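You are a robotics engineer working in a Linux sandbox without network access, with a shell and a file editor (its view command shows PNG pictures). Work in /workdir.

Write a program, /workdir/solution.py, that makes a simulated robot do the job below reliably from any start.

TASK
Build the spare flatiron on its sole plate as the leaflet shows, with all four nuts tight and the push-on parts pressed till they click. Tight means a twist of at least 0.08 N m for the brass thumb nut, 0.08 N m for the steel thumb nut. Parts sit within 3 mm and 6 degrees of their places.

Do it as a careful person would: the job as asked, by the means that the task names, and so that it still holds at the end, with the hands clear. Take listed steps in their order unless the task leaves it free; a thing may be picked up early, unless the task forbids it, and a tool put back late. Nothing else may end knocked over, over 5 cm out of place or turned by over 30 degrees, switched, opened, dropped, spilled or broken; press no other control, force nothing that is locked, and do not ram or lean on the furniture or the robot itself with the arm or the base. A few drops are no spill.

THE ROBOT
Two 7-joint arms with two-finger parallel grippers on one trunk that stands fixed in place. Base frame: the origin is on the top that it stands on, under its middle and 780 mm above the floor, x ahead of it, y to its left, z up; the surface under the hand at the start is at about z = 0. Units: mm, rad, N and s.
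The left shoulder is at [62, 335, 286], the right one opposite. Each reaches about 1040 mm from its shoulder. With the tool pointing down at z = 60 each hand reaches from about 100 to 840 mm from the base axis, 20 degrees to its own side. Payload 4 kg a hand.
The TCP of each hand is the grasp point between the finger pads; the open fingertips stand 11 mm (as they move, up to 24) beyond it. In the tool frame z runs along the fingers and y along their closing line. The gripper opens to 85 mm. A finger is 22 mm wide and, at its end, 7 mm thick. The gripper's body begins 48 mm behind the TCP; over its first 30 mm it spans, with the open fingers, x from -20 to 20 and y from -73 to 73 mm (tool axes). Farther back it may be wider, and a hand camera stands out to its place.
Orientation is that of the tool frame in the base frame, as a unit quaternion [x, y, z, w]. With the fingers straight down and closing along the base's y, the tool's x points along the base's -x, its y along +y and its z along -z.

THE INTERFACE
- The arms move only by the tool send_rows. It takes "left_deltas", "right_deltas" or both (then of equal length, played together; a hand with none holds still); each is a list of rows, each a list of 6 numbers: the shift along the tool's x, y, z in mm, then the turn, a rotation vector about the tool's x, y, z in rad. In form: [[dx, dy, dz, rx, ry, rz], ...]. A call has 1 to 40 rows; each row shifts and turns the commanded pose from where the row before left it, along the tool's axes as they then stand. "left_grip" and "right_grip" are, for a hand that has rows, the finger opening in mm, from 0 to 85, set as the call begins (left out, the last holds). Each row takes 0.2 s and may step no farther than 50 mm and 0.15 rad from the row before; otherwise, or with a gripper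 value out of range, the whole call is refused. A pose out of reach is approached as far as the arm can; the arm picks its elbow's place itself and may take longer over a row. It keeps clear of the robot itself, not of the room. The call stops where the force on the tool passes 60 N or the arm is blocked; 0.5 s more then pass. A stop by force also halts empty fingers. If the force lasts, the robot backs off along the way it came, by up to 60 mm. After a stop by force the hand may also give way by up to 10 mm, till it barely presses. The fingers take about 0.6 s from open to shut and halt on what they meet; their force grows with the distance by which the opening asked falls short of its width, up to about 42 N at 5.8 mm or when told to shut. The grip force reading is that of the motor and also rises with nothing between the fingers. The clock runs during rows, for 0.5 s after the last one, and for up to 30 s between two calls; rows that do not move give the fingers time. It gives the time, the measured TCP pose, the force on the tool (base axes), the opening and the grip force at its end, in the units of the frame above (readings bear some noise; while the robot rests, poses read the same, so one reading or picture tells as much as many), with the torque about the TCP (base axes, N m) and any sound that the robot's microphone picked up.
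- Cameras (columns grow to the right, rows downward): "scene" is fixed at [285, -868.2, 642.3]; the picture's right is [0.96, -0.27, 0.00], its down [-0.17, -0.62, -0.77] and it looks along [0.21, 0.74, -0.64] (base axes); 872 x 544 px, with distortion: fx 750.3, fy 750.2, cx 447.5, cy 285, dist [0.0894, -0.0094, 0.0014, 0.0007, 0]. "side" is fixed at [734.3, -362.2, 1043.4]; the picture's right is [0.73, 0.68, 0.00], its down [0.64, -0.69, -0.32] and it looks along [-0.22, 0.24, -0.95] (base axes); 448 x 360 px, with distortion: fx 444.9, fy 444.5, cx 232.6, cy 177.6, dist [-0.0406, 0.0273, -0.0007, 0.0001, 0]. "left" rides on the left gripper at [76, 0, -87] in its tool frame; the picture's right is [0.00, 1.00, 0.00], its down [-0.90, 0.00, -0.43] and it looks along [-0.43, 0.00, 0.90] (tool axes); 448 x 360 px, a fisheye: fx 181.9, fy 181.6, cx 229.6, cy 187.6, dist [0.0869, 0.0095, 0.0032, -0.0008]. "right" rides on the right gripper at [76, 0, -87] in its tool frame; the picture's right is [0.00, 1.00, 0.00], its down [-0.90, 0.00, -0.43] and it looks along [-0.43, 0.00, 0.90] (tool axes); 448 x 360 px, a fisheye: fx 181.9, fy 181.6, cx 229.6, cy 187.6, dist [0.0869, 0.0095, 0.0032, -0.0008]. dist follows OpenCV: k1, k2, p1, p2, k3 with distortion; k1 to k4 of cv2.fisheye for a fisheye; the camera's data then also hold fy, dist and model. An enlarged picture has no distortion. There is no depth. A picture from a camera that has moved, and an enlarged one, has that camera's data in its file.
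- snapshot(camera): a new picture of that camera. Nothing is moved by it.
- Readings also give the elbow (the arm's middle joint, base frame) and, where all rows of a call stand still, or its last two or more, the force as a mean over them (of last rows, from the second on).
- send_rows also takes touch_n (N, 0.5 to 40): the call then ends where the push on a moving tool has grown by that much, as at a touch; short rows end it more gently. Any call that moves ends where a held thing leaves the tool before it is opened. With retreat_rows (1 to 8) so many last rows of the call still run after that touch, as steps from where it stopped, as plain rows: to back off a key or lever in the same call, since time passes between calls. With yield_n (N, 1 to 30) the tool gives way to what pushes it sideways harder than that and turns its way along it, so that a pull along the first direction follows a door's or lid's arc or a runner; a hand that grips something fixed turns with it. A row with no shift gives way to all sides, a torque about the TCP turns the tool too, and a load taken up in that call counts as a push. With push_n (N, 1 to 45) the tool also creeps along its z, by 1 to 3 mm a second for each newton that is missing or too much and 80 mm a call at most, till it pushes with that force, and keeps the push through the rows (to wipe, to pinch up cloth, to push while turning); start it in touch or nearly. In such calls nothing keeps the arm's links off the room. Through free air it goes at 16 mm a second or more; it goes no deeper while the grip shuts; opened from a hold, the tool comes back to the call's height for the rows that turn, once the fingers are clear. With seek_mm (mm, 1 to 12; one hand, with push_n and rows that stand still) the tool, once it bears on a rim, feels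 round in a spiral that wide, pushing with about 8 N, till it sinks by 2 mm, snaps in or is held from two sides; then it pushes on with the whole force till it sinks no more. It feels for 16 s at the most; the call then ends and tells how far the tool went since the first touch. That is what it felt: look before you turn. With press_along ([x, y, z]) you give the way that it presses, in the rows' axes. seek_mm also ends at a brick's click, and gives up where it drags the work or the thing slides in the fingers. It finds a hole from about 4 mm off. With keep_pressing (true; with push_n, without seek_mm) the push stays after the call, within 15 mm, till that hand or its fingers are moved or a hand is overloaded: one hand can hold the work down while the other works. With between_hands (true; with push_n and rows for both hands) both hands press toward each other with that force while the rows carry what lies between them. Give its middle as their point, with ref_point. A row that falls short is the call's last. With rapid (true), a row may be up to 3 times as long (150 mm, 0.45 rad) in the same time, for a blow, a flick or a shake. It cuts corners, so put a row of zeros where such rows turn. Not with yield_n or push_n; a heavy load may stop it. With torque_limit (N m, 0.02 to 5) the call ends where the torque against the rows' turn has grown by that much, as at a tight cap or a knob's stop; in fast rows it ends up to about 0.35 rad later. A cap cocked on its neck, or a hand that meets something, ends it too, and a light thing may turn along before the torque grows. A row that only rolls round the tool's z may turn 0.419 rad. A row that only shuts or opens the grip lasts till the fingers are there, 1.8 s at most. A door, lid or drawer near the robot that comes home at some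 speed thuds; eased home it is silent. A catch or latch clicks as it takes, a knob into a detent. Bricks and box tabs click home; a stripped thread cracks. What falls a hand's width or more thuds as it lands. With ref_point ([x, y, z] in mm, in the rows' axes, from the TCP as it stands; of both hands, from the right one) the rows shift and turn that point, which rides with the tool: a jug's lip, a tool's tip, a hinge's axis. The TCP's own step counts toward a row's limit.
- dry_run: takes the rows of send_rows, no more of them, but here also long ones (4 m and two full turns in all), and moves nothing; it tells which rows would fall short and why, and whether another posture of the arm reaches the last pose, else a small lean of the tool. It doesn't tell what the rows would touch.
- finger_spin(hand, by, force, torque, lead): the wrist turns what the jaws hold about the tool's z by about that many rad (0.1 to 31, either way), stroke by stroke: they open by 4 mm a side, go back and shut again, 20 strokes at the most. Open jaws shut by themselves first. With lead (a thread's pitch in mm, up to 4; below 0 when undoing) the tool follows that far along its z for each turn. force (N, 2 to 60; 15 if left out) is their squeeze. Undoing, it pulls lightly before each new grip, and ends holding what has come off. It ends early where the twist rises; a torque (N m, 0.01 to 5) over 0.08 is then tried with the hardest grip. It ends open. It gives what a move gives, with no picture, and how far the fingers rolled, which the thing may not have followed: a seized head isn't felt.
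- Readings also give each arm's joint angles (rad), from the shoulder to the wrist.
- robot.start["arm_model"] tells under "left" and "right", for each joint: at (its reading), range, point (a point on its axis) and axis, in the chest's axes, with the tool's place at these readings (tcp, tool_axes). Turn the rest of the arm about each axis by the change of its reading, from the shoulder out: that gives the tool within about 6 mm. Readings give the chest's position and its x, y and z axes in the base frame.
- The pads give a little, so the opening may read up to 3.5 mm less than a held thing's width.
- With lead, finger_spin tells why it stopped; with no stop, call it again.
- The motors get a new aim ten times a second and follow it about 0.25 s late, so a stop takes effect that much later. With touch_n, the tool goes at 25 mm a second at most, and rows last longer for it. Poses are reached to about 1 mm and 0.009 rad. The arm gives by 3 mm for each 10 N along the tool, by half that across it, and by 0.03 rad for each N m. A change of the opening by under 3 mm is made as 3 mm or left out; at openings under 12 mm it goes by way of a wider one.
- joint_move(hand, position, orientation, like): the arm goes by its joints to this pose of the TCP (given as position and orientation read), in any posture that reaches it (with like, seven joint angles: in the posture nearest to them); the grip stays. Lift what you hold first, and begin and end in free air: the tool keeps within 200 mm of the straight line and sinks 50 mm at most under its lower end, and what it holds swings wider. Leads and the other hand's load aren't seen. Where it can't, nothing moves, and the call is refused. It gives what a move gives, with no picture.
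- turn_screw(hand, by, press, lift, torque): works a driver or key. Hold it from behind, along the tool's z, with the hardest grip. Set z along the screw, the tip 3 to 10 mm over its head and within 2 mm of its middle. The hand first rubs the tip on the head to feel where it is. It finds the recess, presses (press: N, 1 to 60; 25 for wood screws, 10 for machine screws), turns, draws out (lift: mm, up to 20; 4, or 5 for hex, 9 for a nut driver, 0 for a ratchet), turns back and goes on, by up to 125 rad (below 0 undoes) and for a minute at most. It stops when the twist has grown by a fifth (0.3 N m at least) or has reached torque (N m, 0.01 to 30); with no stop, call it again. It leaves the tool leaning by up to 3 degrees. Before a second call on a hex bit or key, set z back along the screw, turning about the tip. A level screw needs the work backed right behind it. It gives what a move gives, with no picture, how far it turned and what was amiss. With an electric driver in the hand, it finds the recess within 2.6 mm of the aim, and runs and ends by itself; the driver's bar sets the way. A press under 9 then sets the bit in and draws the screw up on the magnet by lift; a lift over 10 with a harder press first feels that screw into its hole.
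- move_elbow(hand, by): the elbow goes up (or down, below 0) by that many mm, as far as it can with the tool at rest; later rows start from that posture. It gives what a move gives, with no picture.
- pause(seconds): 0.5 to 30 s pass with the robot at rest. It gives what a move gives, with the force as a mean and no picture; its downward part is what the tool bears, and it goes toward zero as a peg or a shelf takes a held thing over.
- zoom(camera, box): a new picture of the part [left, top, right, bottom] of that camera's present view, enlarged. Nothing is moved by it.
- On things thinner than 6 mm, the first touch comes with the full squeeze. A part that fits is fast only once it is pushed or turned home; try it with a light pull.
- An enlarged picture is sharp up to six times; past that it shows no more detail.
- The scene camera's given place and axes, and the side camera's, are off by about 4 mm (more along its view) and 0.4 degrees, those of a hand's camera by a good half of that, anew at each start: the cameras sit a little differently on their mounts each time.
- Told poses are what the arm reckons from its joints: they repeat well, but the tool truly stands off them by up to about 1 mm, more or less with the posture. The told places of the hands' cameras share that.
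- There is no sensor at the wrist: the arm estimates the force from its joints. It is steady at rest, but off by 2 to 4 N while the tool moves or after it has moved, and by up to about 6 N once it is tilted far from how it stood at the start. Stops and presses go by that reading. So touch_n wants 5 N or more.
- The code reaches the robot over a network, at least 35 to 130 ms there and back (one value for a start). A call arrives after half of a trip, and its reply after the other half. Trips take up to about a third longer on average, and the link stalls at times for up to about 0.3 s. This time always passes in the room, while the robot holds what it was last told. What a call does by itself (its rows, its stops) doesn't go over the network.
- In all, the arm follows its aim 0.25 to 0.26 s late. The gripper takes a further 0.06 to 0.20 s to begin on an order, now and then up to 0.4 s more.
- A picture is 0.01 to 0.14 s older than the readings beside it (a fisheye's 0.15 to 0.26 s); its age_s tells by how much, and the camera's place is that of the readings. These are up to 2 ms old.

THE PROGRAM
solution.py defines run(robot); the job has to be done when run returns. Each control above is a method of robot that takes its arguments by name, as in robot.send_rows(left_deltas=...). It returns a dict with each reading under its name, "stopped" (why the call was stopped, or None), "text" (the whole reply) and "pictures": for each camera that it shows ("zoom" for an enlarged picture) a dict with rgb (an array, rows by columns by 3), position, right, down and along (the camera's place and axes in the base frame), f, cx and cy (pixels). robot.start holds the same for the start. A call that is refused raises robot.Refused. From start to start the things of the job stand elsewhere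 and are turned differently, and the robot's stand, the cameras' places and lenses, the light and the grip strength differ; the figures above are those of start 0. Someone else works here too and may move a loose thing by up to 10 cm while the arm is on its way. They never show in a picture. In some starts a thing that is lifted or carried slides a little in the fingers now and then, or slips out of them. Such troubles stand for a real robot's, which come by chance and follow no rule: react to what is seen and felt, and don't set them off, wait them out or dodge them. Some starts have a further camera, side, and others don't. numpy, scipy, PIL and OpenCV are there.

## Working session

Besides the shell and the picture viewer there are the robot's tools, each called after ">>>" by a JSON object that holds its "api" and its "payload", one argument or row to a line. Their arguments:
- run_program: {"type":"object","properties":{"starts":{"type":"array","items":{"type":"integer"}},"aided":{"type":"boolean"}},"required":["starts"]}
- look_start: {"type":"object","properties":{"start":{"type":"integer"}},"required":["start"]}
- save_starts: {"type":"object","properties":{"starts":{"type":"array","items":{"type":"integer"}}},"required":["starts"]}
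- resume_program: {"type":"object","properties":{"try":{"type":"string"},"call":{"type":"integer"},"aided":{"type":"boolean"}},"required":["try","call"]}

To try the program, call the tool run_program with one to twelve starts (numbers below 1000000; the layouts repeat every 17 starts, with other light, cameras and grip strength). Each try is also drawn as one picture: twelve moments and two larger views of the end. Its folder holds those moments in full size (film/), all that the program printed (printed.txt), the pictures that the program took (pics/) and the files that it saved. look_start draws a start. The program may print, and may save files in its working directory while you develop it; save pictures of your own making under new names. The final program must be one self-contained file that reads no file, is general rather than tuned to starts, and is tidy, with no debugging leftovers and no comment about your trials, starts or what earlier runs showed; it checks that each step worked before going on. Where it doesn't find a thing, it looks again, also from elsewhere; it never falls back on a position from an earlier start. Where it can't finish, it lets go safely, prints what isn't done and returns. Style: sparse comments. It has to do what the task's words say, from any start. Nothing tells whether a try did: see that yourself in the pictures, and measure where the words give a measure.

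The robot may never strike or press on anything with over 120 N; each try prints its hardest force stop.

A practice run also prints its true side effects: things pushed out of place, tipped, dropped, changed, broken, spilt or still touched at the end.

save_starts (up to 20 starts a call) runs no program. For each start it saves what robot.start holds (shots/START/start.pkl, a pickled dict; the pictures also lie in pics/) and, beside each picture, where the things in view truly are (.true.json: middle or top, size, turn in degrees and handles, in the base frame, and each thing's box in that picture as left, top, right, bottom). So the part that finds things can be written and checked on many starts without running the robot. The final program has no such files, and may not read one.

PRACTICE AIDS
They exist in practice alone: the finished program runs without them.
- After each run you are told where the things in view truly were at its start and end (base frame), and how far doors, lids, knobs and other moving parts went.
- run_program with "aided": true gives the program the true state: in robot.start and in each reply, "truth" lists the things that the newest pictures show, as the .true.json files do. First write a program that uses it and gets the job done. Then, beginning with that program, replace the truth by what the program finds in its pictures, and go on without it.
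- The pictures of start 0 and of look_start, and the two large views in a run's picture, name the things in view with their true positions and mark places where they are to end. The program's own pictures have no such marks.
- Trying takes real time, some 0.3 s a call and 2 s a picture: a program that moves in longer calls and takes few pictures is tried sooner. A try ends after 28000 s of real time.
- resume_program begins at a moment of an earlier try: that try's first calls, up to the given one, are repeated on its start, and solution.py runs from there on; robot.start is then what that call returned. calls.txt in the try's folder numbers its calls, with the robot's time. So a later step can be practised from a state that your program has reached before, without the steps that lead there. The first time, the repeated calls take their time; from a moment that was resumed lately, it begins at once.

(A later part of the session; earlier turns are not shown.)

View /workdir/runs/020_start0/film.png

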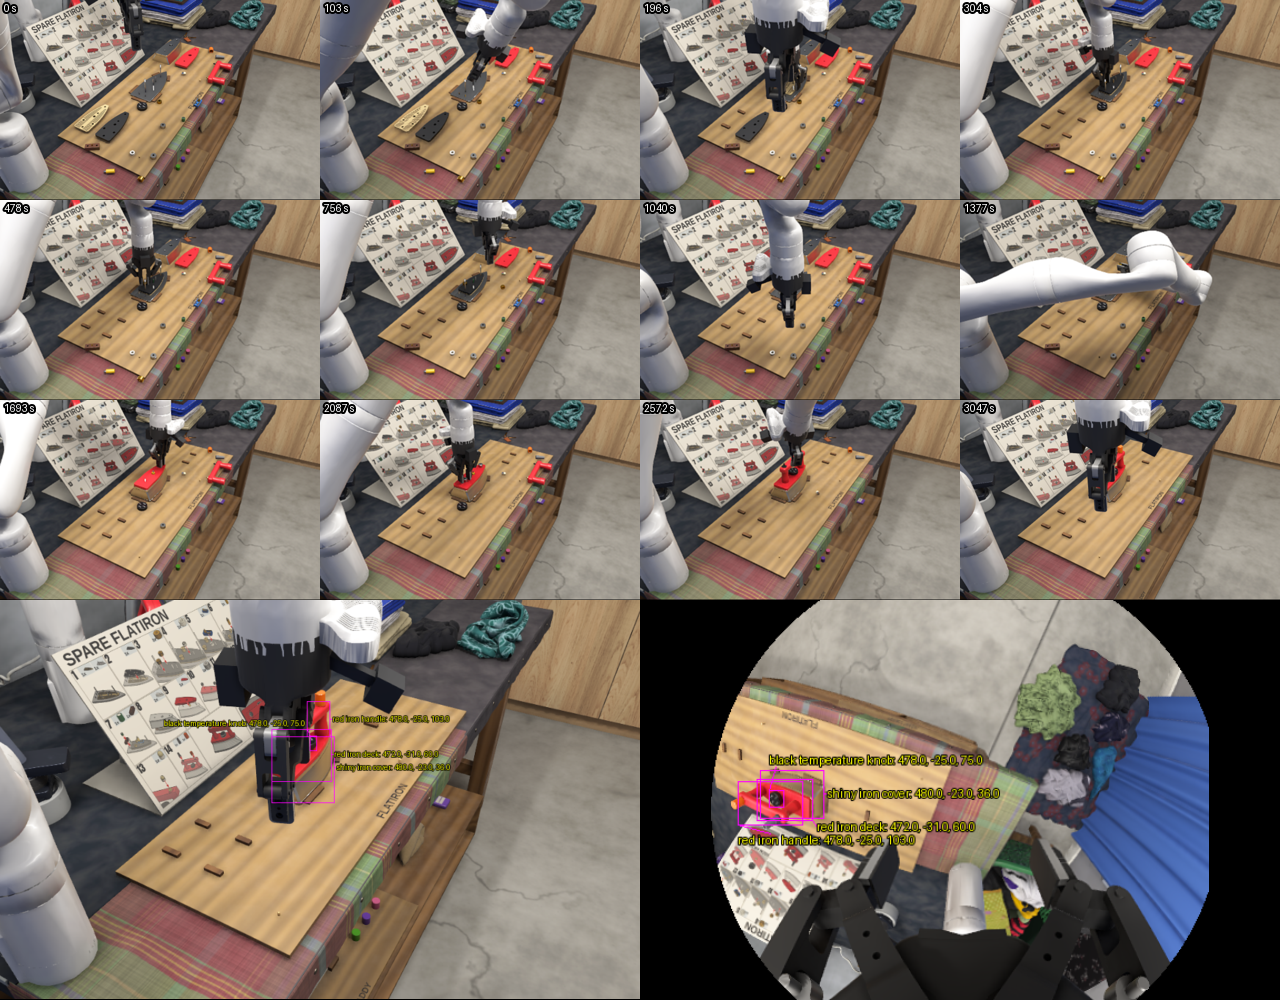

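```bash
cd /workdir && grep -vE "views #|  end |nut truth" runs/020_start0/log.txt | cut -c1-230 | sed -n 1,175p
```

```text
[0 0s] board 0.83 [500. -44.   9.] 45.0
[9 6s] calibration right [ 1.33  1.46 -1.91] [0.06 0.01 0.09] 0.91
[18 12s] calibration left [ 1.35 -1.15  0.08] [ 0.09 -0.08 -0.21] 0.86
[18 12s] ===== element real 20 cpu 2
[76 133s] survey [501.38 -49.53   8.39] 45.04 0.67 0.69 [1.08 1.03 1.04]
[76 133s] review 16  deck:66/t0 heating_element:62/t0 pressure_plate:59/t0 cover:55/t0 handle:55/t91 lamp_cap:64/t90 brass_nut:63/t0 steel_nut:56/t8!T0 terminal_block:55/t0 spacer:55/t0 knob:54/t0 spindle:53/t90 steel_nut:51/t0 th
[87 177s] measure heating element [0.14 0.21 0.72] [ 0.    0.   -0.19] 0.83 0.0
[87 177s] plan True left w 56 tool [-0. -0. -1.] sink -1.0 goal [-0.71 -0.71  0.   -0.   -0.   -1.  ]
[90 182s] grip 56.0 41.7 [0.4 0.  1.5] [-0.49  0.32 -0.14]
[97 188s] pins [ 0.75 -0.09  0.3 ] [0.   0.   0.09] 0.8 4
[100 190s]   held [-0.35 -0.01  0.09] [-0.31 -0.06  0.35] 0.85 56.0
[100 190s]   held [-0.37 -0.01  0.12] [-0.3  -0.09  0.35] 0.85 56.0
[102 196s] touch [ 0.14 -0.67  0.22] [1.  0.7 1.2]
[111 202s] inspect [ 0.24 -0.72  0.31] [0.24 0.13 0.19] 0.9
[111 202s] ===== plate real 297 cpu 38
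[118 207s] measure pressure plate [ 0.7  -0.5   0.16] [-0.    0.   -0.33] 0.88 0.0
[118 207s] plan True left w 56 tool [-0. -0. -1.] sink -1.0 goal [-0.71 -0.71  0.   -0.   -0.   -1.  ]
[121 212s] grip 56.0 42.2 [-0.2 -0.5  0. ] [-0.13  0.2   0.02]
[128 218s] pins [-0.09 -0.04  0.31] [ 0.    0.   -0.12] 0.83 4
[131 221s]   held [-0.28  0.01  0.41] [ 0.05 -0.03 -0.  ] 0.86 56.0
[131 221s]   held [-0.33  0.01  0.48] [ 0.04 -0.09 -0.  ] 0.86 56.0
[133 226s] touch [ 0.22 -0.23 -0.4 ] [ 0.3 -1.  -1.9]
[142 231s] inspect [-0.17 -0.46 -0.01] [ 0.37  0.12 -0.07] 0.84
[142 231s] ===== left brass nut real 347 cpu 40
[149 244s] review 2  brass_nut:61/t0 terminal_block:42/t121!FAR308 | leads terminal:42 brass:30 spacer:28 spindle:27 brass:25 spacer:25
[158 274s] measure brass nut [ 0.01  0.36 -0.06] [-0.  0.  0.] 0.76 0.0
[158 274s] plan True right w 16 tool [-0. -0. -1.] sink -1.0 goal [ 0.71  0.71 -0.   -0.   -0.   -1.  ]
[161 278s] grip 16.0 42.0 [ 1.7  1.6 -0.2] [ 0.14 -0.17  0.27]
[166 285s] pins [-0.12  0.23  0.34] [ 0.  0. -0.] 0.8 2
[168 287s]   held [-0.03  0.02 -0.23] [ 0.   -0.71 -0.  ] 0.88 16.0
[168 287s]   held [ 0.46  0.03 -0.92] [ 0.  -0.9 -0. ] 0.88 16.0
[170 290s] touch [0.34 0.21 4.43] [0.4 1.  0.3]
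[172 292s] strokes right -222.86 1.99
[178 302s] inspect [ 0.56 -0.14  4.28] [ 0.   -0.   -0.02] 0.74
[211 387s] inspect [0.5  0.13 1.86] [-0.    0.    0.06] 0.79
[211 387s] nut 4.28 1.86 4.13
[238 437s] inspect [ 0.12  0.   -0.11] [ 0.   -0.    0.04] 0.76
[238 437s] nut 1.86 -0.11 1.91
[265 485s] inspect [ 0.51  0.06 -0.85] [-0.   -0.    0.02] 0.83
[265 485s] nut -0.11 -0.85 1.91
[265 485s] ===== right brass nut real 936 cpu 56
[272 506s] review 2  brass_nut:52/t90 terminal_block:39/t176!FAR198 steel_nut:37/t96!FAR79 | leads terminal:39 steel:37 steel:29 cord:25
[279 531s] review 2  brass_nut:43/t90 steel_nut:34/t110!FAR42 | leads brass:43 steel:34 spacer:29 bulb:26
[284 543s] measure brass nut [-0.17  0.14 -0.54] [-0.    0.    0.29] 0.74 90.0
[284 543s] TROUBLE right brass nut there is no way to grasp it
[293 566s] review 2  spacer:66/t180 spindle:55/t90 steel_nut:54/t0 brass_nut:42/t90 | leads brass:42 bulb:38 brass:34 bulb:33 spacer:32 spacer:29 cord:27 cord:26 bulb:28 bulb:27
[300 594s] review 2  brass_nut:44/t90 steel_nut:36/t107!FAR42 | leads brass:44 steel:36 bulb:29
[306 613s] measure brass nut [-0.44  0.4  -0.73] [-0.    0.   -1.23] 0.74 90.0
[306 613s] TROUBLE right brass nut there is no way to grasp it
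[315 630s] review 2  spacer:68/t180 steel_nut:65/t0 spindle:57/t90 bulb:47/t0!FAR448 terminal_block:44/t96!FAR214 brass_nut:40/t90 | leads terminal:44 brass:40 terminal:38 terminal:37 terminal:37 cord:33 knob:32 bulb:27 brass:34 b
[322 652s] review 2  brass_nut:45/t90 | leads brass:45 steel:31 terminal:29 terminal:25
[328 674s] measure brass nut [-0.01 -0.02 -0.3 ] [-0.    0.    0.19] 0.64 90.0
[334 685s] measure brass nut [-0.39 -0.23  0.36] [-0.    0.   -0.75] 0.51 90.0
[334 685s] plan False right w 16 tool [-0.27 -0.28 -0.92] sink -2.35 goal [ 0.   -0.92 -0.39  0.    0.39 -0.92]
[337 689s] grip 14.8 42.1 [-0.4 -0.5  1.3] [-0.2   0.39 -0.06]
[340 696s]   held [ 0.24 -0.06 -0.07] [-0.01  0.41 -0.02] 0.85 14.8
[340 696s]   held [ 0.59 -0.06 -0.61] [-0.01  0.41 -0.02] 0.85 14.8
[342 700s] put down [-0.32  0.05 -0.24] [-0.2  2.9  1.5]
[351 713s] review 2  brass_nut:61/t90 | leads
[357 726s] measure brass nut [ 0.11 -0.01  0.03] [-0.   -0.   -0.34] 0.76 90.0
[357 726s] plan False right w 10 tool [ 0. -0. -1.] sink 0.0 goal [ 1. -0.  0. -0.  0. -1.]
[360 730s] grip 10.1 41.8 [-1.4  0.  -1.2] [-0.26  0.39 -0.06]
[363 733s]   held [-0.18 -0.   -0.17] [ 0.   -0.06  0.  ] 0.74 10.1
[363 733s]   held [-1.09 -0.    0.61] [-0.   -1.99  0.  ] 0.86 10.1
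[365 736s] put down [ 0.04  0.27 -1.59] [-1.1  1.5  1.3]
[374 747s] review 2  brass_nut:53/t90 | leads
[380 759s] measure brass nut [0.09 0.01 0.09] [-0.    0.   -1.12] 0.72 90.0
[386 768s] measure brass nut [-0.06 -0.18 -0.25] [-0.    0.    1.12] 0.63 90.0
[386 768s] plan False right w 16 tool [-0.   -0.54 -0.84] sink 2.55 goal [ 0.    0.54  0.84  0.    0.84 -0.54]
[389 772s] grip 14.8 41.8 [-1.7  1.8  0. ] [-0.24  0.44  0.23]
[392 777s]   held [-0.01  0.04 -0.14] [0.   0.27 0.  ] 0.8 14.8
[392 777s]   held [ 0.48  0.06 -0.91] [ 0.  -0.2  0. ] 0.81 14.8
[394 780s] put down [ 1.04  0.31 -0.11] [2.4 0.3 1.7]
[404 798s] review 2  brass_nut:72/t0 | leads bulb:29
[410 811s] measure brass nut [-0.06  0.26  0.08] [ 0.  0. -0.] 0.75 0.0
[410 811s] plan True right w 16 tool [-0.  0. -1.] sink -1.0 goal [ 0.87 -0.5  -0.   -0.   -0.   -1.  ]
[413 815s] grip 15.7 41.9 [-0.7  0.4  1.4] [ 0.27 -0.14  0.25]
[418 821s] pins [-0.43 -0.14 -0.81] [ 0.  0. -0.] 0.74 2
[420 823s]   held [ 0.12 -0.02 -0.16] [-0.   -0.38 -0.  ] 0.81 15.7
[420 823s]   held [ 0.58 -0.02 -0.81] [-0.01 -0.33  0.  ] 0.82 15.7
[422 826s] touch [-0.07 -0.27  5.2 ] [-1.5  2.1  1.2]
[424 828s] strokes right -291.43 2.09
[430 838s] inspect [ 0.22 -0.38  5.82] [ 0.    0.   -0.03] 0.75
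[471 946s] inspect [ 0.27 -0.68  1.21] [ 0. -0.  0.] 0.78
[471 946s] nut 5.82 1.21 5.67
[495 990s] inspect [ 0.43 -0.17  0.88] [ 0.    0.   -0.03] 0.78
[495 990s] nut 1.21 0.88 1.67
[495 990s] ===== spacer real 1785 cpu 126
[503 1017s] review 2  spacer:72/t0 | leads
[509 1043s] measure spacer [-0.17 -0.04  0.23] [-0. -0. -0.] 0.76 0.0
[509 1043s] plan True right w 14 tool [ 0. -0. -1.] sink -1.0 goal [-0.97  0.26  0.   -0.   -0.   -1.  ]
[512 1048s] grip 14.3 41.1 [-0.6  0.4  1.9] [-0.11 -0.44  0.37]
[517 1055s] pins [ 1.1  -0.38  0.01] [ 0.  0. -0.] 0.84 2
[519 1057s]   held [ 0.02 -0.01  0.03] [ 0.   -1.03  0.  ] 0.73 14.3
[519 1057s]   held [-0.56  0.04  0.79] [-0.    5.62  0.  ] 0.61 14.3
[521 1059s] touch [-0.78 -0.    6.8 ] [-0.6  0.5  0.4]
[522 1061s] touch [-0.98  0.09  1.2 ] [-2.5  1.5 -0.9]
[529 1067s] inspect [1.81 2.13 0.05] [-0.04 -0.5   0.02] 0.73
[529 1067s] TROUBLE spacer it is not on its pins
[539 1085s] review 2  spacer:74/t21!T0 terminal_block:49/t78!FAR256 | leads terminal:49 terminal:48 knob:32 terminal:30 cord:30 knob:30 terminal:28 bulb:28 spacer:28 thermostat:24 steel:28
[546 1112s] review 2  spacer:66/t177 | leads spacer:35 bulb:31 knob:29 terminal:25
[551 1132s] inspect [1.37 2.13 0.49] [-1.03 -0.4   0.06] 0.8
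[551 1132s] ===== thermostat real 1967 cpu 168
[558 1142s] review 2  thermostat:61/t0 terminal_block:43/t130!FAR362 steel_nut:41/t66!FAR188 bulb:34/t26!FAR183 | leads terminal:41 thermostat:37 terminal:34 steel:34 terminal:27 steel:25 terminal:25
[563 1159s] measure thermostat [ 0.28 -0.1  -0.  ] [-0.   -0.    0.03] 0.58 0.0
[563 1159s] plan False right w 38 tool [ 0. -0. -1.] sink -1.5 goal [ 0. -1.  0. -0. -0. -1.]
[566 1163s] grip 38.1 41.8 [0.3 0.7 3. ] [-0.07 -0.24  0.36]
[569 1172s]   held [-0.12  0.05  0.32] [ 0.06  0.09 -0.1 ] 0.75 38.1
[569 1172s]   held [-0.9   0.01  1.23] [ 0.14 -0.29 -0.13] 0.77 38.1
[571 1175s] put down [0.73 0.37 0.51] [0.9 1.2 1.6]
[581 1192s] review 2  thermostat:65/t0 bulb:33/t13!FAR94 | leads thermostat:27
[587 1208s] measure thermostat [-0.01 -0.49 -0.47] [-0.    0.    8.04] 0.03 0.0
[587 1208s] TROUBLE thermostat the part is not where it was
[596 1221s] review 2  bulb:54/t6!T88 thermostat:52/t0 terminal_block:37/t96!FAR426 | leads bulb:38 terminal:37 bulb:35 bulb:34 terminal:33 terminal:32 terminal:31 spindle:29 steel:29 cord:28 terminal:27 fuse:26 knob:26 cord:25 cor
[603 1246s] review 2  thermostat:71/t0 terminal_block:38/t147!FAR363 | leads terminal:38 thermostat:29
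[608 1258s] measure thermostat [-0.06 -0.26 -0.41] [-0.    0.   -0.06] 0.76 0.0
[608 1258s] plan True right w 18 tool [-0. -0. -1.] sink -1.0 goal [ 0.71  0.71 -0.   -0.   -0.   -1.  ]
[611 1263s] grip 17.9 41.4 [1.2 2.2 1.6] [ 0.18  0.26 -0.11]
[616 1268s] pins [0.98 2.34 0.26] [-0.   -0.    0.05] 0.59 2
[618 1270s]   held [ 0.69 -0.02  0.5 ] [-0.   -0.6   0.04] 0.85 17.9
[618 1270s]   held [ 0.33 -0.03  1.02] [-0.01 -0.96  0.05] 0.86 17.9
[620 1272s] touch [0.88 0.6  0.57] [-1.8  0.3  2.3]
[627 1278s] inspect [-0.23  1.08 -0.1 ] [-0.41 -0.02 -0.46] 0.54
[627 1278s] ===== spindle real 2191 cpu 215
[635 1308s] review 2  spindle:60/t90 terminal_block:38/t88!FAR108 | leads terminal:38 terminal:37
[640 1317s] measure spindle [-0.05 -0.16 -0.23] [-0.   -0.    1.46] 0.63 90.0
[640 1317s] plan False right w 12 tool [-0.2   0.04 -0.98] sink -1.36 goal [-0.49  0.85  0.21 -0.1   0.18 -0.98]
[643 1322s] grip 11.5 41.8 [-0.4  0.2  2.3] [-0.13  0.01  0.1 ]
[647 1333s]   held [ 0.03 -0.12  0.26] [ 0.01  0.85 -0.05] 0.67 11.5
[647 1333s]   held [-1.21 -0.12  1.92] [ 0.01 -4.42 -0.04] 0.75 11.5
[649 1336s] put down [-0.12 -0.32 -0.06] [0.3 0.  0.9]
[659 1353s] review 2  spindle:59/t90 | leads
[665 1368s] measure spindle [ 0.34  0.04 -0.24] [0.   0.   0.16] 0.52 90.0
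[665 1368s] plan True right w 12 tool [ 0.1  -0.18 -0.98] sink -2.18 goal [-0.1   0.18  0.98 -0.49  0.85 -0.21]
[668 1372s] grip 12.0 41.7 [-0.1  3.5  0. ] [-0.52  0.04 -0.35]
[673 1378s] pins [0.5  2.43 0.28] [ 0.  0. -0.] 0.59 2
[675 1380s]   held [-0.44  0.02  0.01] [0.   1.65 0.01] 0.71 12.0
[675 1380s]   held [-0.19  0.01 -0.33] [0.02 2.94 0.07] 0.75 12.0
[677 1383s] touch [ 0.44 -0.94  0.64] [1.1 0.4 3.5]
[678 1384s]   press 8 [-0.8 -1.5  4.9] [-0.31 -0.21 -2.64] [ 0.   0.  -0.4] 12.0
[679 1386s]   press 16 [-0.2 -2.3  9.9] [-0.83 -0.68 -6.3 ] [-0.1 -0.4 -0.7] 12.0
[680 1388s]    reply send_rows {'right_deltas': '8 rows'} |  | heard: snap
[680 1388s]   press 24 [-0.4 -3.  21.1] [ -1.75  -1.56 -14.06] [-0.7 -0.6 -2.4] 12.0
[688 1397s] inspect [ 0.06 -2.16 -0.34] [ 0.1   0.47 -0.15] 0.81
[688 1397s] ===== block real 2395 cpu 225
[695 1418s] review 2  terminal_block:67/t0 | leads steel:25
[705 1444s] measure terminal block [ 0.06  0.26 -0.1 ] [-0.    0.   -0.52] 0.58 0.0
[705 1444s] plan True left w 42 tool [-0. -0. -1.] sink -2.5 goal [ 0.71  0.71 -0.   -0.   -0.   -1.  ]
[708 1449s] grip 42.0 41.6 [ 0.1 -1.4  0.9] [0.23 0.27 0.04]
[713 1457s] pins [-0.46 -2.2   0.46] [ 0.    0.   -0.28] 0.68 2
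[715 1460s]   held [-0.43  0.01  0.24] [ 0.03  0.29 -0.05] 0.73 42.0
[715 1460s]   held [-0.94  0.03  0.98] [ 0.02  0.37 -0.04] 0.75 42.0
[717 1463s] touch [ 0.55 -0.44 -0.9 ] [-0.9 -0.4  0.3]
[724 1468s] inspect [ 0.91 -0.42 -1.07] [ 0.81 -0.96  0.41] 0.69
[724 1468s] ===== fuse real 2500 cpu 232
[732 1484s] review 2  fuse:62/t0 lamp_cap:35/t105 | leads lamp:35 lamp:30 steel:28 bulb:26
[741 1510s] measure fuse [ 0.06  0.13 -0.67] [ 0. -0.  0.] 0.56 0.0
[741 1510s] plan True right w 12 tool [ 0. -0. -1.] sink -1.0 goal [ 0.5   0.86 -0.   -0.   -0.   -1.  ]
[744 1514s] grip 12.0 42.0 [0.7 1.8 0.8] [0.22 0.35 0.23]
[749 1521s] pins [-0.19  0.52  0.3 ] [0. 0. 0.] 0.78 2
[751 1523s]   held [-0.    0.06 -0.  ] [-0.02 -0.64 -0.  ] 0.78 12.0
[751 1523s]   held [-1.44  0.07  1.74] [-0.01  5.59  0.  ] 0.67 12.0
[753 1525s] touch [-0.32 -0.3   4.08] [-1.5  0.8 -0.6]
[754 1526s]   press 8 [-1.1 -0.6  3.6] [-0.3  -0.21 -2.64] [ 0.2  0.1 -0.3] 12.0
[755 1528s]   press 16 [-2.  -1.5 12.2] [-0.9  -0.61 -6.73] [ 0.   0.1 -0.3] 12.0
[756 1530s]    reply send_rows {'right_deltas': '7 rows'} |  | heard: snap
[756 1530s]   press 24 [-3.1 -2.4 19.2] [ -1.86  -1.29 -12.95] [ 0.2  0.3 -3.4] 12.0
[764 1537s] inspect [-0.    0.15  1.04] [-0.15 -0.42  0.06] 0.86
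[764 1537s] ===== cover real 2633 cpu 241
[775 1553s] measure cover [ 1.83 -0.2  -0.16] [ 0.    0.   -0.01] 0.63 0.0
[775 1553s] plan True left w 58 tool [-0.  0. -1.] sink -32.0 goal [-0.71 -0.7   0.   -0.   -0.   -1.  ]
[778 1558s] grip 58.0 41.2 [-0.7 -2.   2.3] [ 0.04 -0.01  0.18]
[785 1565s] pins [ 0.38  0.07 -0.77] [0.   0.   0.24] 0.86 4
[788 1568s]   held [-0.26 -0.14  0.08] [-0.62 -0.69 -0.14] 0.7 58.0
[788 1568s]   held [-0.74 -0.08  0.35] [-0.33 -0.99 -0.11] 0.68 58.0
```

```bash
cd /workdir && grep -vE "views #|  end |nut truth" runs/020_start0/log.txt | cut -c1-200 | sed -n 176,400p
```

```text
[790 1574s] touch [ 0.57 -0.49 -1.23] [-0.4 -1.7  1.8]
[799 1579s] inspect [-0.15 -0.92 -0.88] [-0.22  0.4   0.03] 0.71
[799 1579s] ===== deck real 2705 cpu 243
[806 1585s] measure deck [1.53 0.21 0.17] [-0.    0.    0.26] 0.87 0.0
[806 1585s] plan True left w 58 tool [-0. -0. -1.] sink -1.0 goal [-0.71 -0.71  0.   -0.   -0.   -1.  ]
[809 1589s] grip 58.0 41.7 [-1.2 -1.6  2.2] [ 0.29 -0.17  0.52]
[816 1596s] pins [ 0.28 -0.16 -0.05] [0.   0.   0.05] 0.77 4
[819 1599s]   held [-0.    0.07  0.42] [-0.    0.08  0.05] 0.85 58.0
[819 1599s]   held [-0.02  0.08  0.5 ] [0.   0.03 0.05] 0.85 58.0
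[821 1602s] touch [ 0.47 -0.41 -1.11] [-0.4 -1.2  4.4]
[830 1608s] inspect [ 0.41 -0.42 -0.53] [-0.16 -0.16  0.3 ] 0.9
[830 1608s] ===== front steel nut real 2764 cpu 245
[837 1619s] review 2  steel_nut:58/t0 | leads steel:25 steel:31 bulb:25
[845 1642s] measure steel nut [-0.13  0.58  0.23] [-0.  0. -0.] 0.61 0.0
[845 1642s] plan True right w 17.0 tool [-0. -0. -1.] sink -1.0 goal [-0.87  0.5   0.   -0.   -0.   -1.  ]
[848 1646s] grip 16.8 42.1 [-1.1 -1.2  0.7] [ 0.23  0.58 -0.35]
[853 1656s] pins [-0.52 -0.17 -0.4 ] [-0. -0. -0.] 0.69 2
[855 1658s]   held [ 0.12  0.04 -0.19] [ 0.03 -0.43 -0.  ] 0.87 16.8
[855 1658s]   held [ 0.6   0.06 -0.85] [ 0.03 -0.41 -0.  ] 0.88 16.8
[857 1661s] touch [ 0.25 -0.05  5.17] [-2.4  0.4  1.6]
[859 1663s] strokes right -245.71 2.79
[865 1669s] inspect [-0.05 -0.1   5.71] [0.   0.   0.01] 0.79
[911 1795s] inspect [-0.45 -0.11  1.1 ] [ 0.    0.   -0.08] 0.75
[911 1795s] nut 5.71 1.1 5.78
[937 1848s] inspect [-0.11 -0.59  0.08] [-0.    0.    0.04] 0.7
[937 1848s] nut 1.1 0.08 1.78
[962 1899s] inspect [-0.55 -0.87 -0.2 ] [-0.    0.   -0.06] 0.77
[962 1899s] nut 0.08 -0.2 1.78
[962 1899s] ===== rear steel nut real 3401 cpu 254
[970 1924s] review 2  steel_nut:66/t0 | leads bulb:26
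[976 1946s] measure steel nut [ 0.24 -0.36 -0.36] [ 0. -0. -0.] 0.68 0.0
[976 1946s] plan True right w 17.0 tool [ 0.  0. -1.] sink -2.0 goal [ 0.87 -0.5  -0.   -0.   -0.   -1.  ]
[979 1950s] grip 16.0 41.9 [ 0.3 -0.1  1.7] [ 0.06  0.51 -0.61]
[984 1959s] pins [-0.65 -0.4   0.22] [-0. -0.  0.] 0.69 2
[986 1961s]   held [ 0.04 -0.01 -0.22] [ 0.   -0.43 -0.  ] 0.79 16.0
[986 1961s]   held [ 0.73  0.01 -1.14] [-0.01 -0.2   0.  ] 0.83 16.0
[988 1963s] touch [ 0.08 -0.05  4.51] [-1.2  0.8  2.3]
[990 1966s] strokes right -245.71 2.79
[996 1976s] inspect [ 0.26 -1.    4.31] [0.   0.   0.15] 0.76
[1029 2065s] inspect [-1.31 -1.73  1.44] [0.   0.   0.05] 0.73
[1029 2065s] nut 4.31 1.44 4.45
[1051 2110s] inspect [-1.34 -2.    0.74] [0.   0.   0.12] 0.77
[1051 2110s] nut 1.44 0.74 1.78
[1051 2110s] ===== knob real 3831 cpu 259
[1058 2118s] review 2  knob:66/t180 | leads lamp:29
[1064 2132s] measure knob [ 0.05 -0.46 -0.44] [-0.  0. -0.] 0.67 0.0
[1064 2132s] plan True right w 36 tool [ 0. -0. -1.] sink -2.0 goal [-0.12 -0.99  0.   -0.   -0.   -1.  ]
[1067 2136s] grip 35.6 41.7 [1.6 3.6 0.1] [ 0.09  0.08 -0.16]
[1072 2146s] pins [-0.89  0.04  0.86] [-0.  0. -0.] 0.84 2
[1074 2148s]   held [0.49 0.   0.03] [-0.   -0.75  0.01] 0.77 35.6
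[1074 2148s]   held [ 0.6   0.02 -0.11] [-0.02 -0.67  0.01] 0.77 35.6
[1076 2151s] touch [0.07 0.08 0.35] [-0.4  1.8  0.8]
[1077 2152s]   press 8 [ 0.3 -0.3  4.4] [-0.3  -0.22 -2.64] [ 0.  -0.2 -0.2] 35.6
[1078 2154s]   press 16 [-0.4 -0.2 10.3] [-0.69 -0.57 -6.47] [ 0.5  0.1 -0.4] 35.6
[1079 2156s]   press 24 [-2.8 -1.  23.7] [ -1.59  -1.22 -14.  ] [ 1.3  0.5 -1.1] 35.6
[1088 2165s] inspect [ 0.94 -0.54  0.6 ] [ 0.44 -0.1  -0.39] 0.83
[1092 2171s] top [ 0.89  0.46 -0.09]
[1093 2173s]   press 12 [0.4 0.5 5.4] [-0.45 -0.33 -3.96] [-0.8 -0.4 -0.3] 0.0
[1094 2174s]   press 22 [-0.6 -0.2 13.4] [-1.02 -0.72 -9.44] [ 0.2  0.2 -0.5] 0.0
[1095 2177s]    reply send_rows {'right_deltas': '8 rows'} |  | heard: snap
[1095 2177s]   press 32 [-1.3 -0.4 24.5] [ -2.    -1.4  -17.44] [ 0.1  0.  -1.8] 0.0
[1102 2183s] inspect [ 0.24  0.66 -4.15] [1.86 0.4  0.05] 0.78
[1102 2183s] ===== handle real 3979 cpu 267
[1110 2191s] measure handle [ 0.79 -0.31 -0.23] [ 0.53  1.05 -0.26] 0.73 90.28
[1110 2191s] plan False right w 26.4 tool [ 0.49 -0.4  -0.78] sink -0.28 goal [ 0.31 -0.54 -0.78 -0.39  0.68 -0.63]
[1113 2197s] grip 26.9 41.8 [1.1 1.8 0.2] [ 0.05 -0.78 -0.35]
[1117 2204s]   held [-0.17 -0.    0.42] [-0.47  2.14 -0.6 ] 0.73 26.9
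[1117 2204s]   held [-0.54 -0.05  1.08] [-0.14  2.12 -0.45] 0.72 26.9
[1119 2207s] put down [ 0.72 -0.88  0.1 ] [1.5 1.  2.1]
[1129 2220s] review 2  handle:59/t0 | leads bulb:30 bulb:25
[1136 2236s] measure handle [ 0.57 -0.12 -0.14] [-0.    0.   -0.04] 0.85 0.0
[1136 2236s] plan True right w 24 tool [-0. -0. -1.] sink -50.0 goal [ 0.71  0.71 -0.   -0.   -0.   -1.  ]
[1139 2241s] grip 24.9 42.1 [ 1.8  0.9 -0.2] [-0.   -0.44  0.18]
[1146 2250s] pins [-0.66 -1.99 -0.75] [-0.   0.   0.4] 0.89 4
[1149 2253s]   held [ 0.01 -0.44  0.39] [ 0.14 -3.02  0.29] 0.56 24.9
[1149 2253s]   held [ 0.35 -0.02  5.79] [-0.04  0.01 -0.03] 0.82 24.9
[1149 2253s] TROUBLE handle the part slid in the fingers
[1155 2260s]   held [-0.15  0.03  0.04] [-0.08 -0.17  0.04] 0.86 24.9
[1155 2260s]   held [-0.15  0.02  0.13] [-0.07 -0.13  0.04] 0.86 24.9
[1157 2264s] put down [0.44 0.26 0.68] [0.3 0.7 2.3]
[1166 2276s] review 2  handle:61/t0 | leads bulb:25
[1173 2289s] measure handle [ 0.34 -0.    0.21] [-0.    0.   -0.02] 0.82 0.0
[1173 2289s] plan True right w 24 tool [-0. -0. -1.] sink -50.0 goal [ 0.7   0.71 -0.   -0.   -0.   -1.  ]
[1176 2294s] grip 24.9 41.6 [0.9 1.3 0.6] [ 0.48 -0.04 -0.24]
[1183 2300s] pins [-0.18 -0.11  0.09] [-0.    0.    0.07] 0.89 4
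[1186 2302s]   held [ 0.34 -0.26  0.21] [ 0.13 -1.72  0.14] 0.68 24.9
[1186 2302s]   held [ 0.85 -0.02  2.72] [-0.01  0.29 -0.02] 0.77 24.9
[1188 2305s] touch [-0.32 -0.29  6.07] [-1.   1.  -0.6]
[1189 2306s]   press 8 [-0.1 -0.4  3.6] [-0.3  -0.22 -2.64] [ 0.3  0.1 -0.5] 24.9
[1190 2308s]   press 16 [ 0.  -0.6  9.2] [-0.77 -0.6  -6.73] [ 0.5  0.2 -1.6] 24.9
[1191 2310s]    reply send_rows {'right_deltas': '8 rows'} |  | heard: snap
[1191 2310s]   press 24 [-1.6 -1.2 20.8] [ -1.68  -1.33 -14.73] [ 0.6  0.8 -2.7] 24.9
[1201 2318s] inspect [0.86 0.03 0.19] [-0.36 -0.18  0.08] 0.76
[1201 2318s] ===== bulb real 4202 cpu 296
[1208 2329s] review 2  bulb:57/t91 | leads
[1214 2340s] measure bulb [0.18 0.14 0.39] [-0.    0.   -0.37] 0.51 90.69
[1214 2340s] plan True right w 12 tool [-0. -0. -1.] sink -2.81 goal [ 0.   -0.01  1.   -0.27  0.96  0.01]
[1217 2344s] grip 12.0 42.2 [2.  1.7 0.5] [ 0.33 -0.06 -0.07]
[1222 2353s] pins [0. 0. 0.] [ 0. -0. -0.] 0.0 2
[1222 2353s] TROUBLE bulb its pins are not where they were
[1228 2363s]   held [-0.17 -0.07 -0.05] [-0.   -0.4  -0.02] 0.84 12.0
[1228 2363s]   held [-0.33 -0.06  0.01] [ 0.   -1.75 -0.02] 0.84 12.0
[1230 2366s] put down [ 0.43  0.08 -0.18] [-0.7  1.1  1.4]
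[1238 2375s] review 2  bulb:54/t15!T88 | leads bulb:34 cord:32 cord:27
[1244 2386s] review 2  bulb:47/t91 | leads bulb:47
[1249 2390s] measure bulb [ 0.37 -0.01  0.03] [ 0.   -0.   -0.27] 0.43 90.69
[1249 2390s] plan True right w 12 tool [ 0.  0. -1.] sink -2.81 goal [ 0.   -0.01  1.   -0.27  0.96  0.01]
[1252 2395s] grip 12.0 41.7 [ 1.8  1.2 -1.2] [-0.   -0.35  0.48]
[1257 2402s] pins [0. 0. 0.] [ 0. -0. -0.] 0.0 2
[1257 2402s] TROUBLE bulb its pins are not where they were
[1262 2410s]   held [ 0.21 -0.03  0.1 ] [ 0.   -0.54 -0.  ] 0.8 12.0
[1262 2410s]   held [-0.02 -0.03  0.27] [ 0. -2. -0.] 0.82 12.0
[1264 2413s] put down [ 0.1   0.8  -0.55] [0.3 2.3 2.4]
[1273 2424s] review 2  bulb:52/t15!T88 cord_sleeve:44/t8 | leads cord:44 bulb:31 cord:27 bulb:25
[1379 2669s] survey [502.1  -49.12   8.76] 45.01 0.75 0.4 [1.   0.95 0.97]
[1379 2669s] review 30  lamp_cap:59/t90 bulb:48/t0!T88 cord_sleeve:35/t95 | leads
[1385 2690s] review 2  bulb:52/t91 | leads
[1393 2709s] measure bulb [-0.52  0.27  0.12] [ 0.  -0.  -0.2] 0.63 90.69
[1393 2709s] plan True right w 12 tool [-0.  0. -1.] sink -2.81 goal [-0.    0.01 -1.   -0.27  0.96  0.01]
[1396 2713s] grip 12.0 41.9 [-0.2  2.1  0.8] [-0.26 -0.4  -0.03]
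[1401 2720s] pins [-0.58  0.02 -0.18] [ 0. -0. -0.] 0.85 2
[1403 2722s]   held [0.36 0.12 0.08] [ 0.   -0.43  0.03] 0.65 12.0
[1403 2722s]   held [ 1.17  0.15 -1.38] [-0.   -3.12  0.03] 0.75 12.0
[1405 2725s] touch [ 0.28 -0.16  1.58] [ 1.5 -2.2  4.5]
[1406 2726s]   press 8 [ 0.8 -0.4  4.4] [-0.3  -0.21 -2.64] [-0.2  0.  -0.3] 12.0
[1407 2728s]   press 16 [0.6 0.8 8.9] [-0.64 -0.57 -6.47] [-0.2 -0.1 -0.5] 12.0
[1408 2730s]    reply send_rows {'right_deltas': '8 rows'} |  | heard: snap
[1408 2730s]   press 24 [ 1.   0.2 20.2] [ -1.49  -1.12 -14.47] [-0.5 -0.1 -2. ] 12.0
[1418 2744s] inspect [-0.31  0.22  0.37] [-0.14  0.18 -0.02] 0.84
[1418 2744s] ===== sleeve real 4795 cpu 334
[1425 2757s] review 2  cord_sleeve:48/t95 | leads cord:48
[1431 2769s] measure cord sleeve [-0.2   0.31  0.4 ] [ 0.02 -0.01  0.19] 0.58 95.22
[1431 2769s] plan False right w 16 tool [ 0.68 -0.21 -0.71] sink -8.28 goal [-0.    0.71  0.71  0.    0.71 -0.71]
[1434 2774s] grip 12.3 41.2 [-0.6  1.5 -0.2] [ 0.37 -0.25  0.23]
[1436 2776s] TROUBLE sleeve the fingers did not close on the part
[1445 2791s] review 2  lamp_cap:67/t90 cord_sleeve:43/t95 | leads cord:43 cord:34 cord:26
[1451 2800s] review 2  cord_sleeve:48/t95 | leads cord:48
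[1457 2815s] measure cord sleeve [-0.42  0.05  0.32] [-0.01  0.   -0.15] 0.56 95.22
[1457 2815s] plan False right w 16 tool [ 0.67 -0.21 -0.71] sink -8.28 goal [ 0.   -0.71 -0.71  0.    0.71 -0.71]
[1460 2819s] grip 12.9 41.6 [1.9 0.6 0.5] [-0.44 -0.12 -0.01]
[1464 2831s]   held [-0.1   0.26  0.06] [0.02 0.68 0.02] 0.39 12.9
[1464 2831s]   held [-0.92  0.38  1.49] [0.02 1.48 0.01] 0.48 12.9
[1466 2834s] put down [ 0.43  0.31 -0.12] [1.2 0.8 2.1]
[1475 2846s] review 2  cord_sleeve:58/t95 | leads cord:26
[1481 2856s] measure cord sleeve [ 0.2  -0.3   0.33] [-0.   -0.02 -0.23] 0.63 95.22
[1481 2856s] plan True right w 16 tool [-0.   -0.21 -0.98] sink -1.81 goal [ 0.   -0.12 -0.99 -0.01  0.99 -0.12]
[1484 2860s] grip 12.9 41.7 [1.  1.4 1. ] [-0.4   0.07  0.51]
[1489 2867s] pins [-0.25  0.1   0.34] [-0.  0. -0.] 0.82 2
[1491 2869s]   held [-0.56  0.02  0.02] [ 0.    0.5  -0.04] 0.65 15.1
[1491 2869s]   held [-2.55 -0.03  3.58] [ 0.02 -3.7  -0.07] 0.75 15.1
[1493 2872s] touch [-0.1  -0.13  1.02] [ 2.  -1.2  4.3]
[1494 2873s]   press 8 [ 0.2 -0.6  5.1] [-0.31 -0.2  -2.64] [-0.2 -0.1 -0.3] 15.1
[1495 2875s]   press 16 [ 1.8  0.5 10.6] [-0.71 -0.55 -6.24] [-0.5 -0.2 -0.5] 15.1
[1496 2877s]    reply send_rows {'right_deltas': '7 rows'} |  | heard: snap
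[1496 2877s]   press 24 [ 4.6  0.8 21.1] [ -1.34  -1.04 -13.49] [-0.1  0.  -2. ] 15.1
[1506 2892s] inspect [-0.52 -0.84  1.12] [-0.75  0.4   0.01] 0.66
[1506 2892s] ===== cap real 5069 cpu 345
[1516 2915s] review 2  lamp_cap:70/t90 | leads
[1523 2924s] review 2  lamp_cap:69/t93 | leads
[1531 2940s] measure lamp cap [-0.41  1.35 -1.61] [-2.58  0.89  0.78] 0.6 90.0
[1531 2940s] plan False right w 19.0 tool [ 0.25  0.73 -0.63] sink -9.93 goal [-0.31  0.55  0.78 -0.39  0.67 -0.63]
[1534 2945s] grip 19.3 41.8 [ 0.1 -0.4  2.9] [ 0.27 -0.04  0.07]
[1537 2950s]   held [ 0.17 -0.02 -0.12] [ 0.06 -0.32 -0.05] 0.79 19.3
[1537 2950s]   held [ 0.31 -0.03 -0.32] [ 0.06 -0.31 -0.05] 0.8 19.3
[1539 2953s] put down [ 0.29 -0.03 -0.64] [1.8 0.1 3.2]
[1549 2981s] review 2  lamp_cap:64/t90 | leads
[1554 2988s] measure lamp cap [ 0.02  0.15 -0.42] [0.   0.   0.62] 0.69 90.0
[1554 2988s] plan True right w 19.0 tool [-0.  0. -1.] sink -5.0 goal [-0.   -0.   -1.   -0.21  0.98  0.  ]
[1557 2993s] grip 19.6 42.1 [0.4 3.  2.6] [ 0.35 -0.07  0.08]
[1562 3000s] pins [-0.02  0.45  0.11] [ 0. -0. -0.] 0.65 2
[1564 3002s]   held [ 0.46 -0.03  0.31] [-0.01 -0.28  0.05] 0.78 19.6
[1564 3002s]   held [ 0.42 -0.    0.48] [-0.02 -3.16  0.09] 0.78 19.6
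[1566 3005s] touch [ 0.86 -0.25  0.84] [ 2.2 -0.4  4.2]
[1567 3007s]   press 8 [ 0.2 -0.2  4.1] [-0.3  -0.21 -2.64] [-0.5  0.2 -0.2] 19.6
[1568 3008s]   press 16 [0.9 0.6 8.4] [-0.73 -0.55 -6.57] [-0.6 -0.3 -0.6] 19.6
[1569 3010s]    reply send_rows {'right_deltas': '8 rows'} |  | heard: snap
[1569 3010s]   press 24 [ 3.2  2.6 19.5] [ -1.53  -1.13 -14.57] [-0.7  0.5 -1.7] 19.6
[1579 3026s] inspect [ 0.42 -1.12 -0.06] [ 0.36  0.33 -0.14] 0.77
[1579 3026s] ===== end real 5311 cpu 352
```

```bash
cd /workdir && sed -n '674,694p' runs/020_start14/trace.txt | cut -c1-420; grep -vE "views #|  end |nut truth" runs/020_start14/log.txt | cut -c1-260 | grep -A12 "===== thermostat"; echo; sed -n '1274,1290p' runs/020_start10/trace.txt | cut -c1-420;
```

```text
674 1490.5 real 2456 cpu 247 send_rows {'left_deltas': '5 rows'} -> None [252.7, -257.5, 96.2] [-1.4, -0.4, 0.0] 85.3 [0.998, 0.766, -0.504, 1.775, 1.412, 0.469, -0.442] [222.0, 89.8, 591.0] {}
675 1490.5 real 2456 cpu 247 zoom {'camera': 'left', 'box': [182, 116, 275, 209]} -> None None None None None None {}
676 1490.5 real 2474 cpu 256 dry_run {'left_deltas': '1 rows'} -> None None None None None None {'every row is in reach': ''}
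677 1500.9 real 2475 cpu 256 send_rows {'left_deltas': '4 rows', 'left_grip': 85.0} -> None [238.7, -244.0, 96.6] [-1.0, -0.6, -0.1] 85.3 [1.025, 0.737, -0.489, 1.834, 1.463, 0.459, -0.531] [211.0, 94.3, 600.2] {}
678 1500.9 real 2476 cpu 256 zoom {'camera': 'left', 'box': [182, 116, 275, 209]} -> None None None None None None {}
679 1501.9 real 2477 cpu 256 send_rows {'left_deltas': '2 rows', 'left_grip': 85.0} -> None [239.0, -243.1, 179.1] [-1.1, -0.1, 1.7] 85.3 [0.892, 0.632, -0.695, 1.758, 1.152, 0.616, -0.185] [219.0, 144.1, 628.0] {}
680 1507.5 real 2482 cpu 256 joint_move {'hand': 'left', 'position': [305.5731388294652, -262.3133322377031, 172.14701056715677], 'like': [0.9246969926389146, 1.0325205609403292, -1.5201601088606743e-16, 1.0171540985843246, -0.5833886446706436, 1.2278781540523251, 1.4087718988171585], 'orientation': [-0.4812125988141187, 0.833484670388313, -1.665032159661547e-17, -0.2715469369561128]} -> None [305.2, -262.6, 171.9] [
681 1509.0 real 2484 cpu 256 send_rows {'left_deltas': '5 rows'} -> None [306.0, -261.8, 92.8] [-1.0, -1.1, 0.2] 85.3 [0.892, 1.035, -0.072, 1.018, -0.522, 1.21, 1.379] [291.0, 52.3, 501.1] {}
682 1509.0 real 2485 cpu 256 zoom {'camera': 'left', 'box': [182, 115, 276, 208]} -> None None None None None None {}
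683 1509.0 real 2505 cpu 265 dry_run {'left_deltas': '6 rows'} -> None None None None None None {'every row is in reach': ''}
684 1521.1 real 2508 cpu 265 send_rows {'left_deltas': '9 rows', 'left_grip': 85.0} -> None [183.7, -208.5, 226.3] [0.1, -0.4, -0.2] 85.3 [1.225, 0.6, 0.131, 1.349, -0.456, 1.204, 0.621] [145.9, 107.0, 632.1] {}
685 1521.1 real 2508 cpu 265 zoom {'camera': 'left', 'box': [160, 70, 298, 208]} -> None None None None None None {}
686 1521.9 real 2509 cpu 265 send_rows {'left_deltas': '1 rows', 'left_grip': 85.0} -> None [183.7, -208.6, 226.1] [0.1, -0.4, -0.5] 85.3 [1.225, 0.602, 0.131, 1.349, -0.456, 1.204, 0.621] [145.9, 107.0, 632.1] {}
687 1523.6 real 2511 cpu 265 send_rows {'left_deltas': '5 rows', 'left_grip': 85.0} -> None [183.7, -208.6, 226.2] [0.1, -0.6, -0.3] 85.3 [1.225, 0.602, 0.131, 1.349, -0.456, 1.204, 0.621] [145.9, 107.0, 632.1] {}
688 1525.8 real 2513 cpu 265 send_rows {'left_deltas': '4 rows', 'touch_n': 20} -> None [183.8, -208.6, 266.3] [0.0, 0.2, -1.6] 85.3 [1.223, 0.569, 0.129, 1.271, -0.436, 1.304, 0.574] [141.9, 118.1, 639.9] {}
689 1525.8 real 2513 cpu 265 dry_run {'left_deltas': '1 rows'} -> None None None None None None {'every row is in reach': ''}
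690 1527.3 real 2514 cpu 265 send_rows {'left_deltas': '4 rows', 'left_grip': 85.0} -> None [183.3, -208.7, 225.1] [-1.7, -0.5, 1.2] 85.3 [1.218, 0.604, 0.113, 1.346, -0.443, 1.204, 0.611] [147.9, 106.8, 632.1] {}
691 1527.3 real 2515 cpu 265 zoom {'camera': 'left', 'box': [160, 69, 299, 208]} -> None None None None None None {}
692 1528.1 real 2516 cpu 265 send_rows {'left_deltas': '1 rows', 'left_grip': 85.0} -> None [183.3, -208.7, 225.3] [-1.7, -0.5, 1.5] 85.3 [1.218, 0.604, 0.113, 1.346, -0.443, 1.204, 0.611] [147.9, 106.8, 632.1] {}
693 1529.8 real 2517 cpu 265 send_rows {'left_deltas': '5 rows', 'left_grip': 85.0} -> None [183.3, -208.8, 225.3] [-1.7, -0.6, 1.4] 85.3 [1.218, 0.604, 0.113, 1.346, -0.443, 1.204, 0.611] [147.9, 106.8, 632.1] {}
694 1532.0 real 2520 cpu 265 send_rows {'left_deltas': '4 rows', 'touch_n': 20} -> None [183.3, -208.4, 266.0] [-1.1, 0.2, -0.3] 85.3 [1.215, 0.572, 0.113, 1.267, -0.424, 1.306, 0.564] [145.1, 118.1, 639.1] {}
[667 1475s] ===== thermostat real 2440 cpu 247
[675 1490s] review 2  bulb:56/t16!FAR361 | leads bulb:37 steel:25 bulb:25 terminal:26
[682 1509s] review 2  steel_nut:34/t77!FAR184 | leads steel:34 terminal:26
[686 1522s] TROUBLE thermostat the arm found no way
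[692 1528s] TROUBLE thermostat the arm found no way
[698 1534s] TROUBLE thermostat the arm found no way
[704 1541s] TROUBLE thermostat the arm found no way
[710 1547s] TROUBLE thermostat the arm found no way
[716 1553s] TROUBLE thermostat the arm found no way
[722 1560s] TROUBLE thermostat the arm found no way
[728 1566s] TROUBLE thermostat the arm found no way
[734 1572s] TROUBLE thermostat the arm found no way
[740 1578s] TROUBLE thermostat the arm found no way

1274 2477.1 real 4563 cpu 216 send_rows {'right_deltas': '3 rows'} -> None [448.8, -115.4, 149.5] [2.8, -2.5, 8.1] 25.9 [-0.346, 1.108, -0.251, 1.731, -1.007, 1.419, -0.387] [412.0, -461.9, 474.8] {}
1275 2479.3 real 4565 cpu 216 send_rows {'right_deltas': '4 rows', 'right_grip': 50.0} -> None [448.3, -115.0, 318.5] [2.6, -2.6, 5.2] 50.0 [-0.377, 0.75, -0.304, 1.752, -1.063, 1.571, -0.682] [323.0, -440.1, 595.0] {}
1276 2483.9 real 4570 cpu 216 joint_move {'hand': 'right', 'position': [422.19721026340574, -12.716739687772296, 251.9161000988619], 'like': [0.7193743766866358, 0.48219939257050876, -1.1989093317233847e-16, 1.5152522472015824, 6.107166274795766e-17, 1.1441410138177024, -2.0283713156823833], 'orientation': [0.7933533402912349, -0.6087614290087208, 0.0, 0.0]} -> None [422.9, -12.3, 251.5] [0.9, 0.2, 0.7] 50.0 [0.74, 0
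1277 2485.3 real 4572 cpu 216 send_rows {'right_deltas': '4 rows'} -> None [422.4, -13.0, 218.5] [0.9, -0.3, 0.0] 50.0 [0.738, 0.483, 0.037, 1.513, -0.021, 1.147, -2.005] [208.0, -202.0, 658.0] {}
1278 2485.3 real 4573 cpu 216 zoom {'camera': 'right', 'box': [195, 96, 261, 162]} -> None None None None None None {}
1279 2487.0 real 4575 cpu 216 send_rows {'right_deltas': '5 rows'} -> None [436.2, -66.2, 208.8] [0.2, -1.0, 0.0] 50.0 [0.648, 0.443, 0.052, 1.616, -0.023, 1.079, -1.899] [207.0, -226.1, 666.2] {}
1280 2487.0 real 4575 cpu 216 zoom {'camera': 'right', 'box': [197, 159, 260, 222]} -> None None None None None None {}
1281 2489.0 real 4578 cpu 216 send_rows {'right_deltas': '1 rows', 'right_grip': 85.0} -> None [436.6, -65.8, 250.4] [1.0, -1.4, -2.1] 85.3 [0.649, 0.403, 0.058, 1.536, -0.021, 1.199, -1.901] [195.1, -234.2, 673.0] {}
1282 2492.4 real 4582 cpu 216 joint_move {'hand': 'right', 'position': [645.6086489032776, -30.953930413415506, 272.97490878220594], 'like': [0.6894665948247088, 0.7688634000488379, 0.3763284575611211, 1.6602791680780509, -1.0141423703487988, 0.3282947990261424, -0.6256509351230664], 'orientation': [0.833484670388313, -0.481212598814119, 0.13577346847805644, -0.23516654572384518]} -> None [645.8, -30.9, 272.9] [1.1, 
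1283 2494.4 real 4584 cpu 216 send_rows {'right_deltas': '7 rows'} -> None [645.8, -31.0, 100.7] [1.2, -2.2, 0.2] 85.3 [0.649, 0.752, 0.316, 1.67, -0.941, 0.298, -0.677] [293.0, -160.1, 592.0] {}
1284 2494.4 real 4585 cpu 216 zoom {'camera': 'right', 'box': [182, 112, 275, 204]} -> None None None None None None {}
1285 2495.9 real 4586 cpu 216 send_rows {'right_deltas': '4 rows', 'right_grip': 85.0} -> None [645.3, -31.3, 265.1] [2.7, -2.8, 1.4] 85.3 [0.862, 0.567, 0.674, 1.48, -0.667, 0.728, -1.014] [215.1, -160.0, 637.9] {}
1286 2497.7 real 4588 cpu 216 send_rows {'right_deltas': '5 rows', 'right_grip': 85.0} -> None [645.5, -31.2, 264.1] [2.4, -3.1, 1.4] 85.3 [0.862, 0.569, 0.672, 1.482, -0.668, 0.726, -1.012] [215.1, -160.0, 637.9] {}
1287 2499.8 real 4591 cpu 216 send_rows {'right_deltas': '4 rows', 'touch_n': 20} -> None [645.7, -31.1, 304.3] [1.0, -2.8, -1.4] 85.3 [0.878, 0.538, 0.71, 1.401, -0.613, 0.827, -1.077] [204.8, -166.1, 645.1] {}
1288 2499.8 real 4591 cpu 216 dry_run {'right_deltas': '5 rows'} -> None None None None None None {'every row is in reach': ''}
1289 2502.3 real 4594 cpu 216 send_rows {'right_deltas': '8 rows', 'right_grip': 85.0} -> None [645.8, -31.5, 101.4] [1.1, -2.5, 0.9] 85.3 [0.668, 0.754, 0.349, 1.672, -0.988, 0.316, -0.639] [291.1, -154.9, 590.9] {}
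1290 2502.3 real 4594 cpu 216 zoom {'camera': 'right', 'box': [183, 112, 274, 204]} -> None None None None None None {}
```

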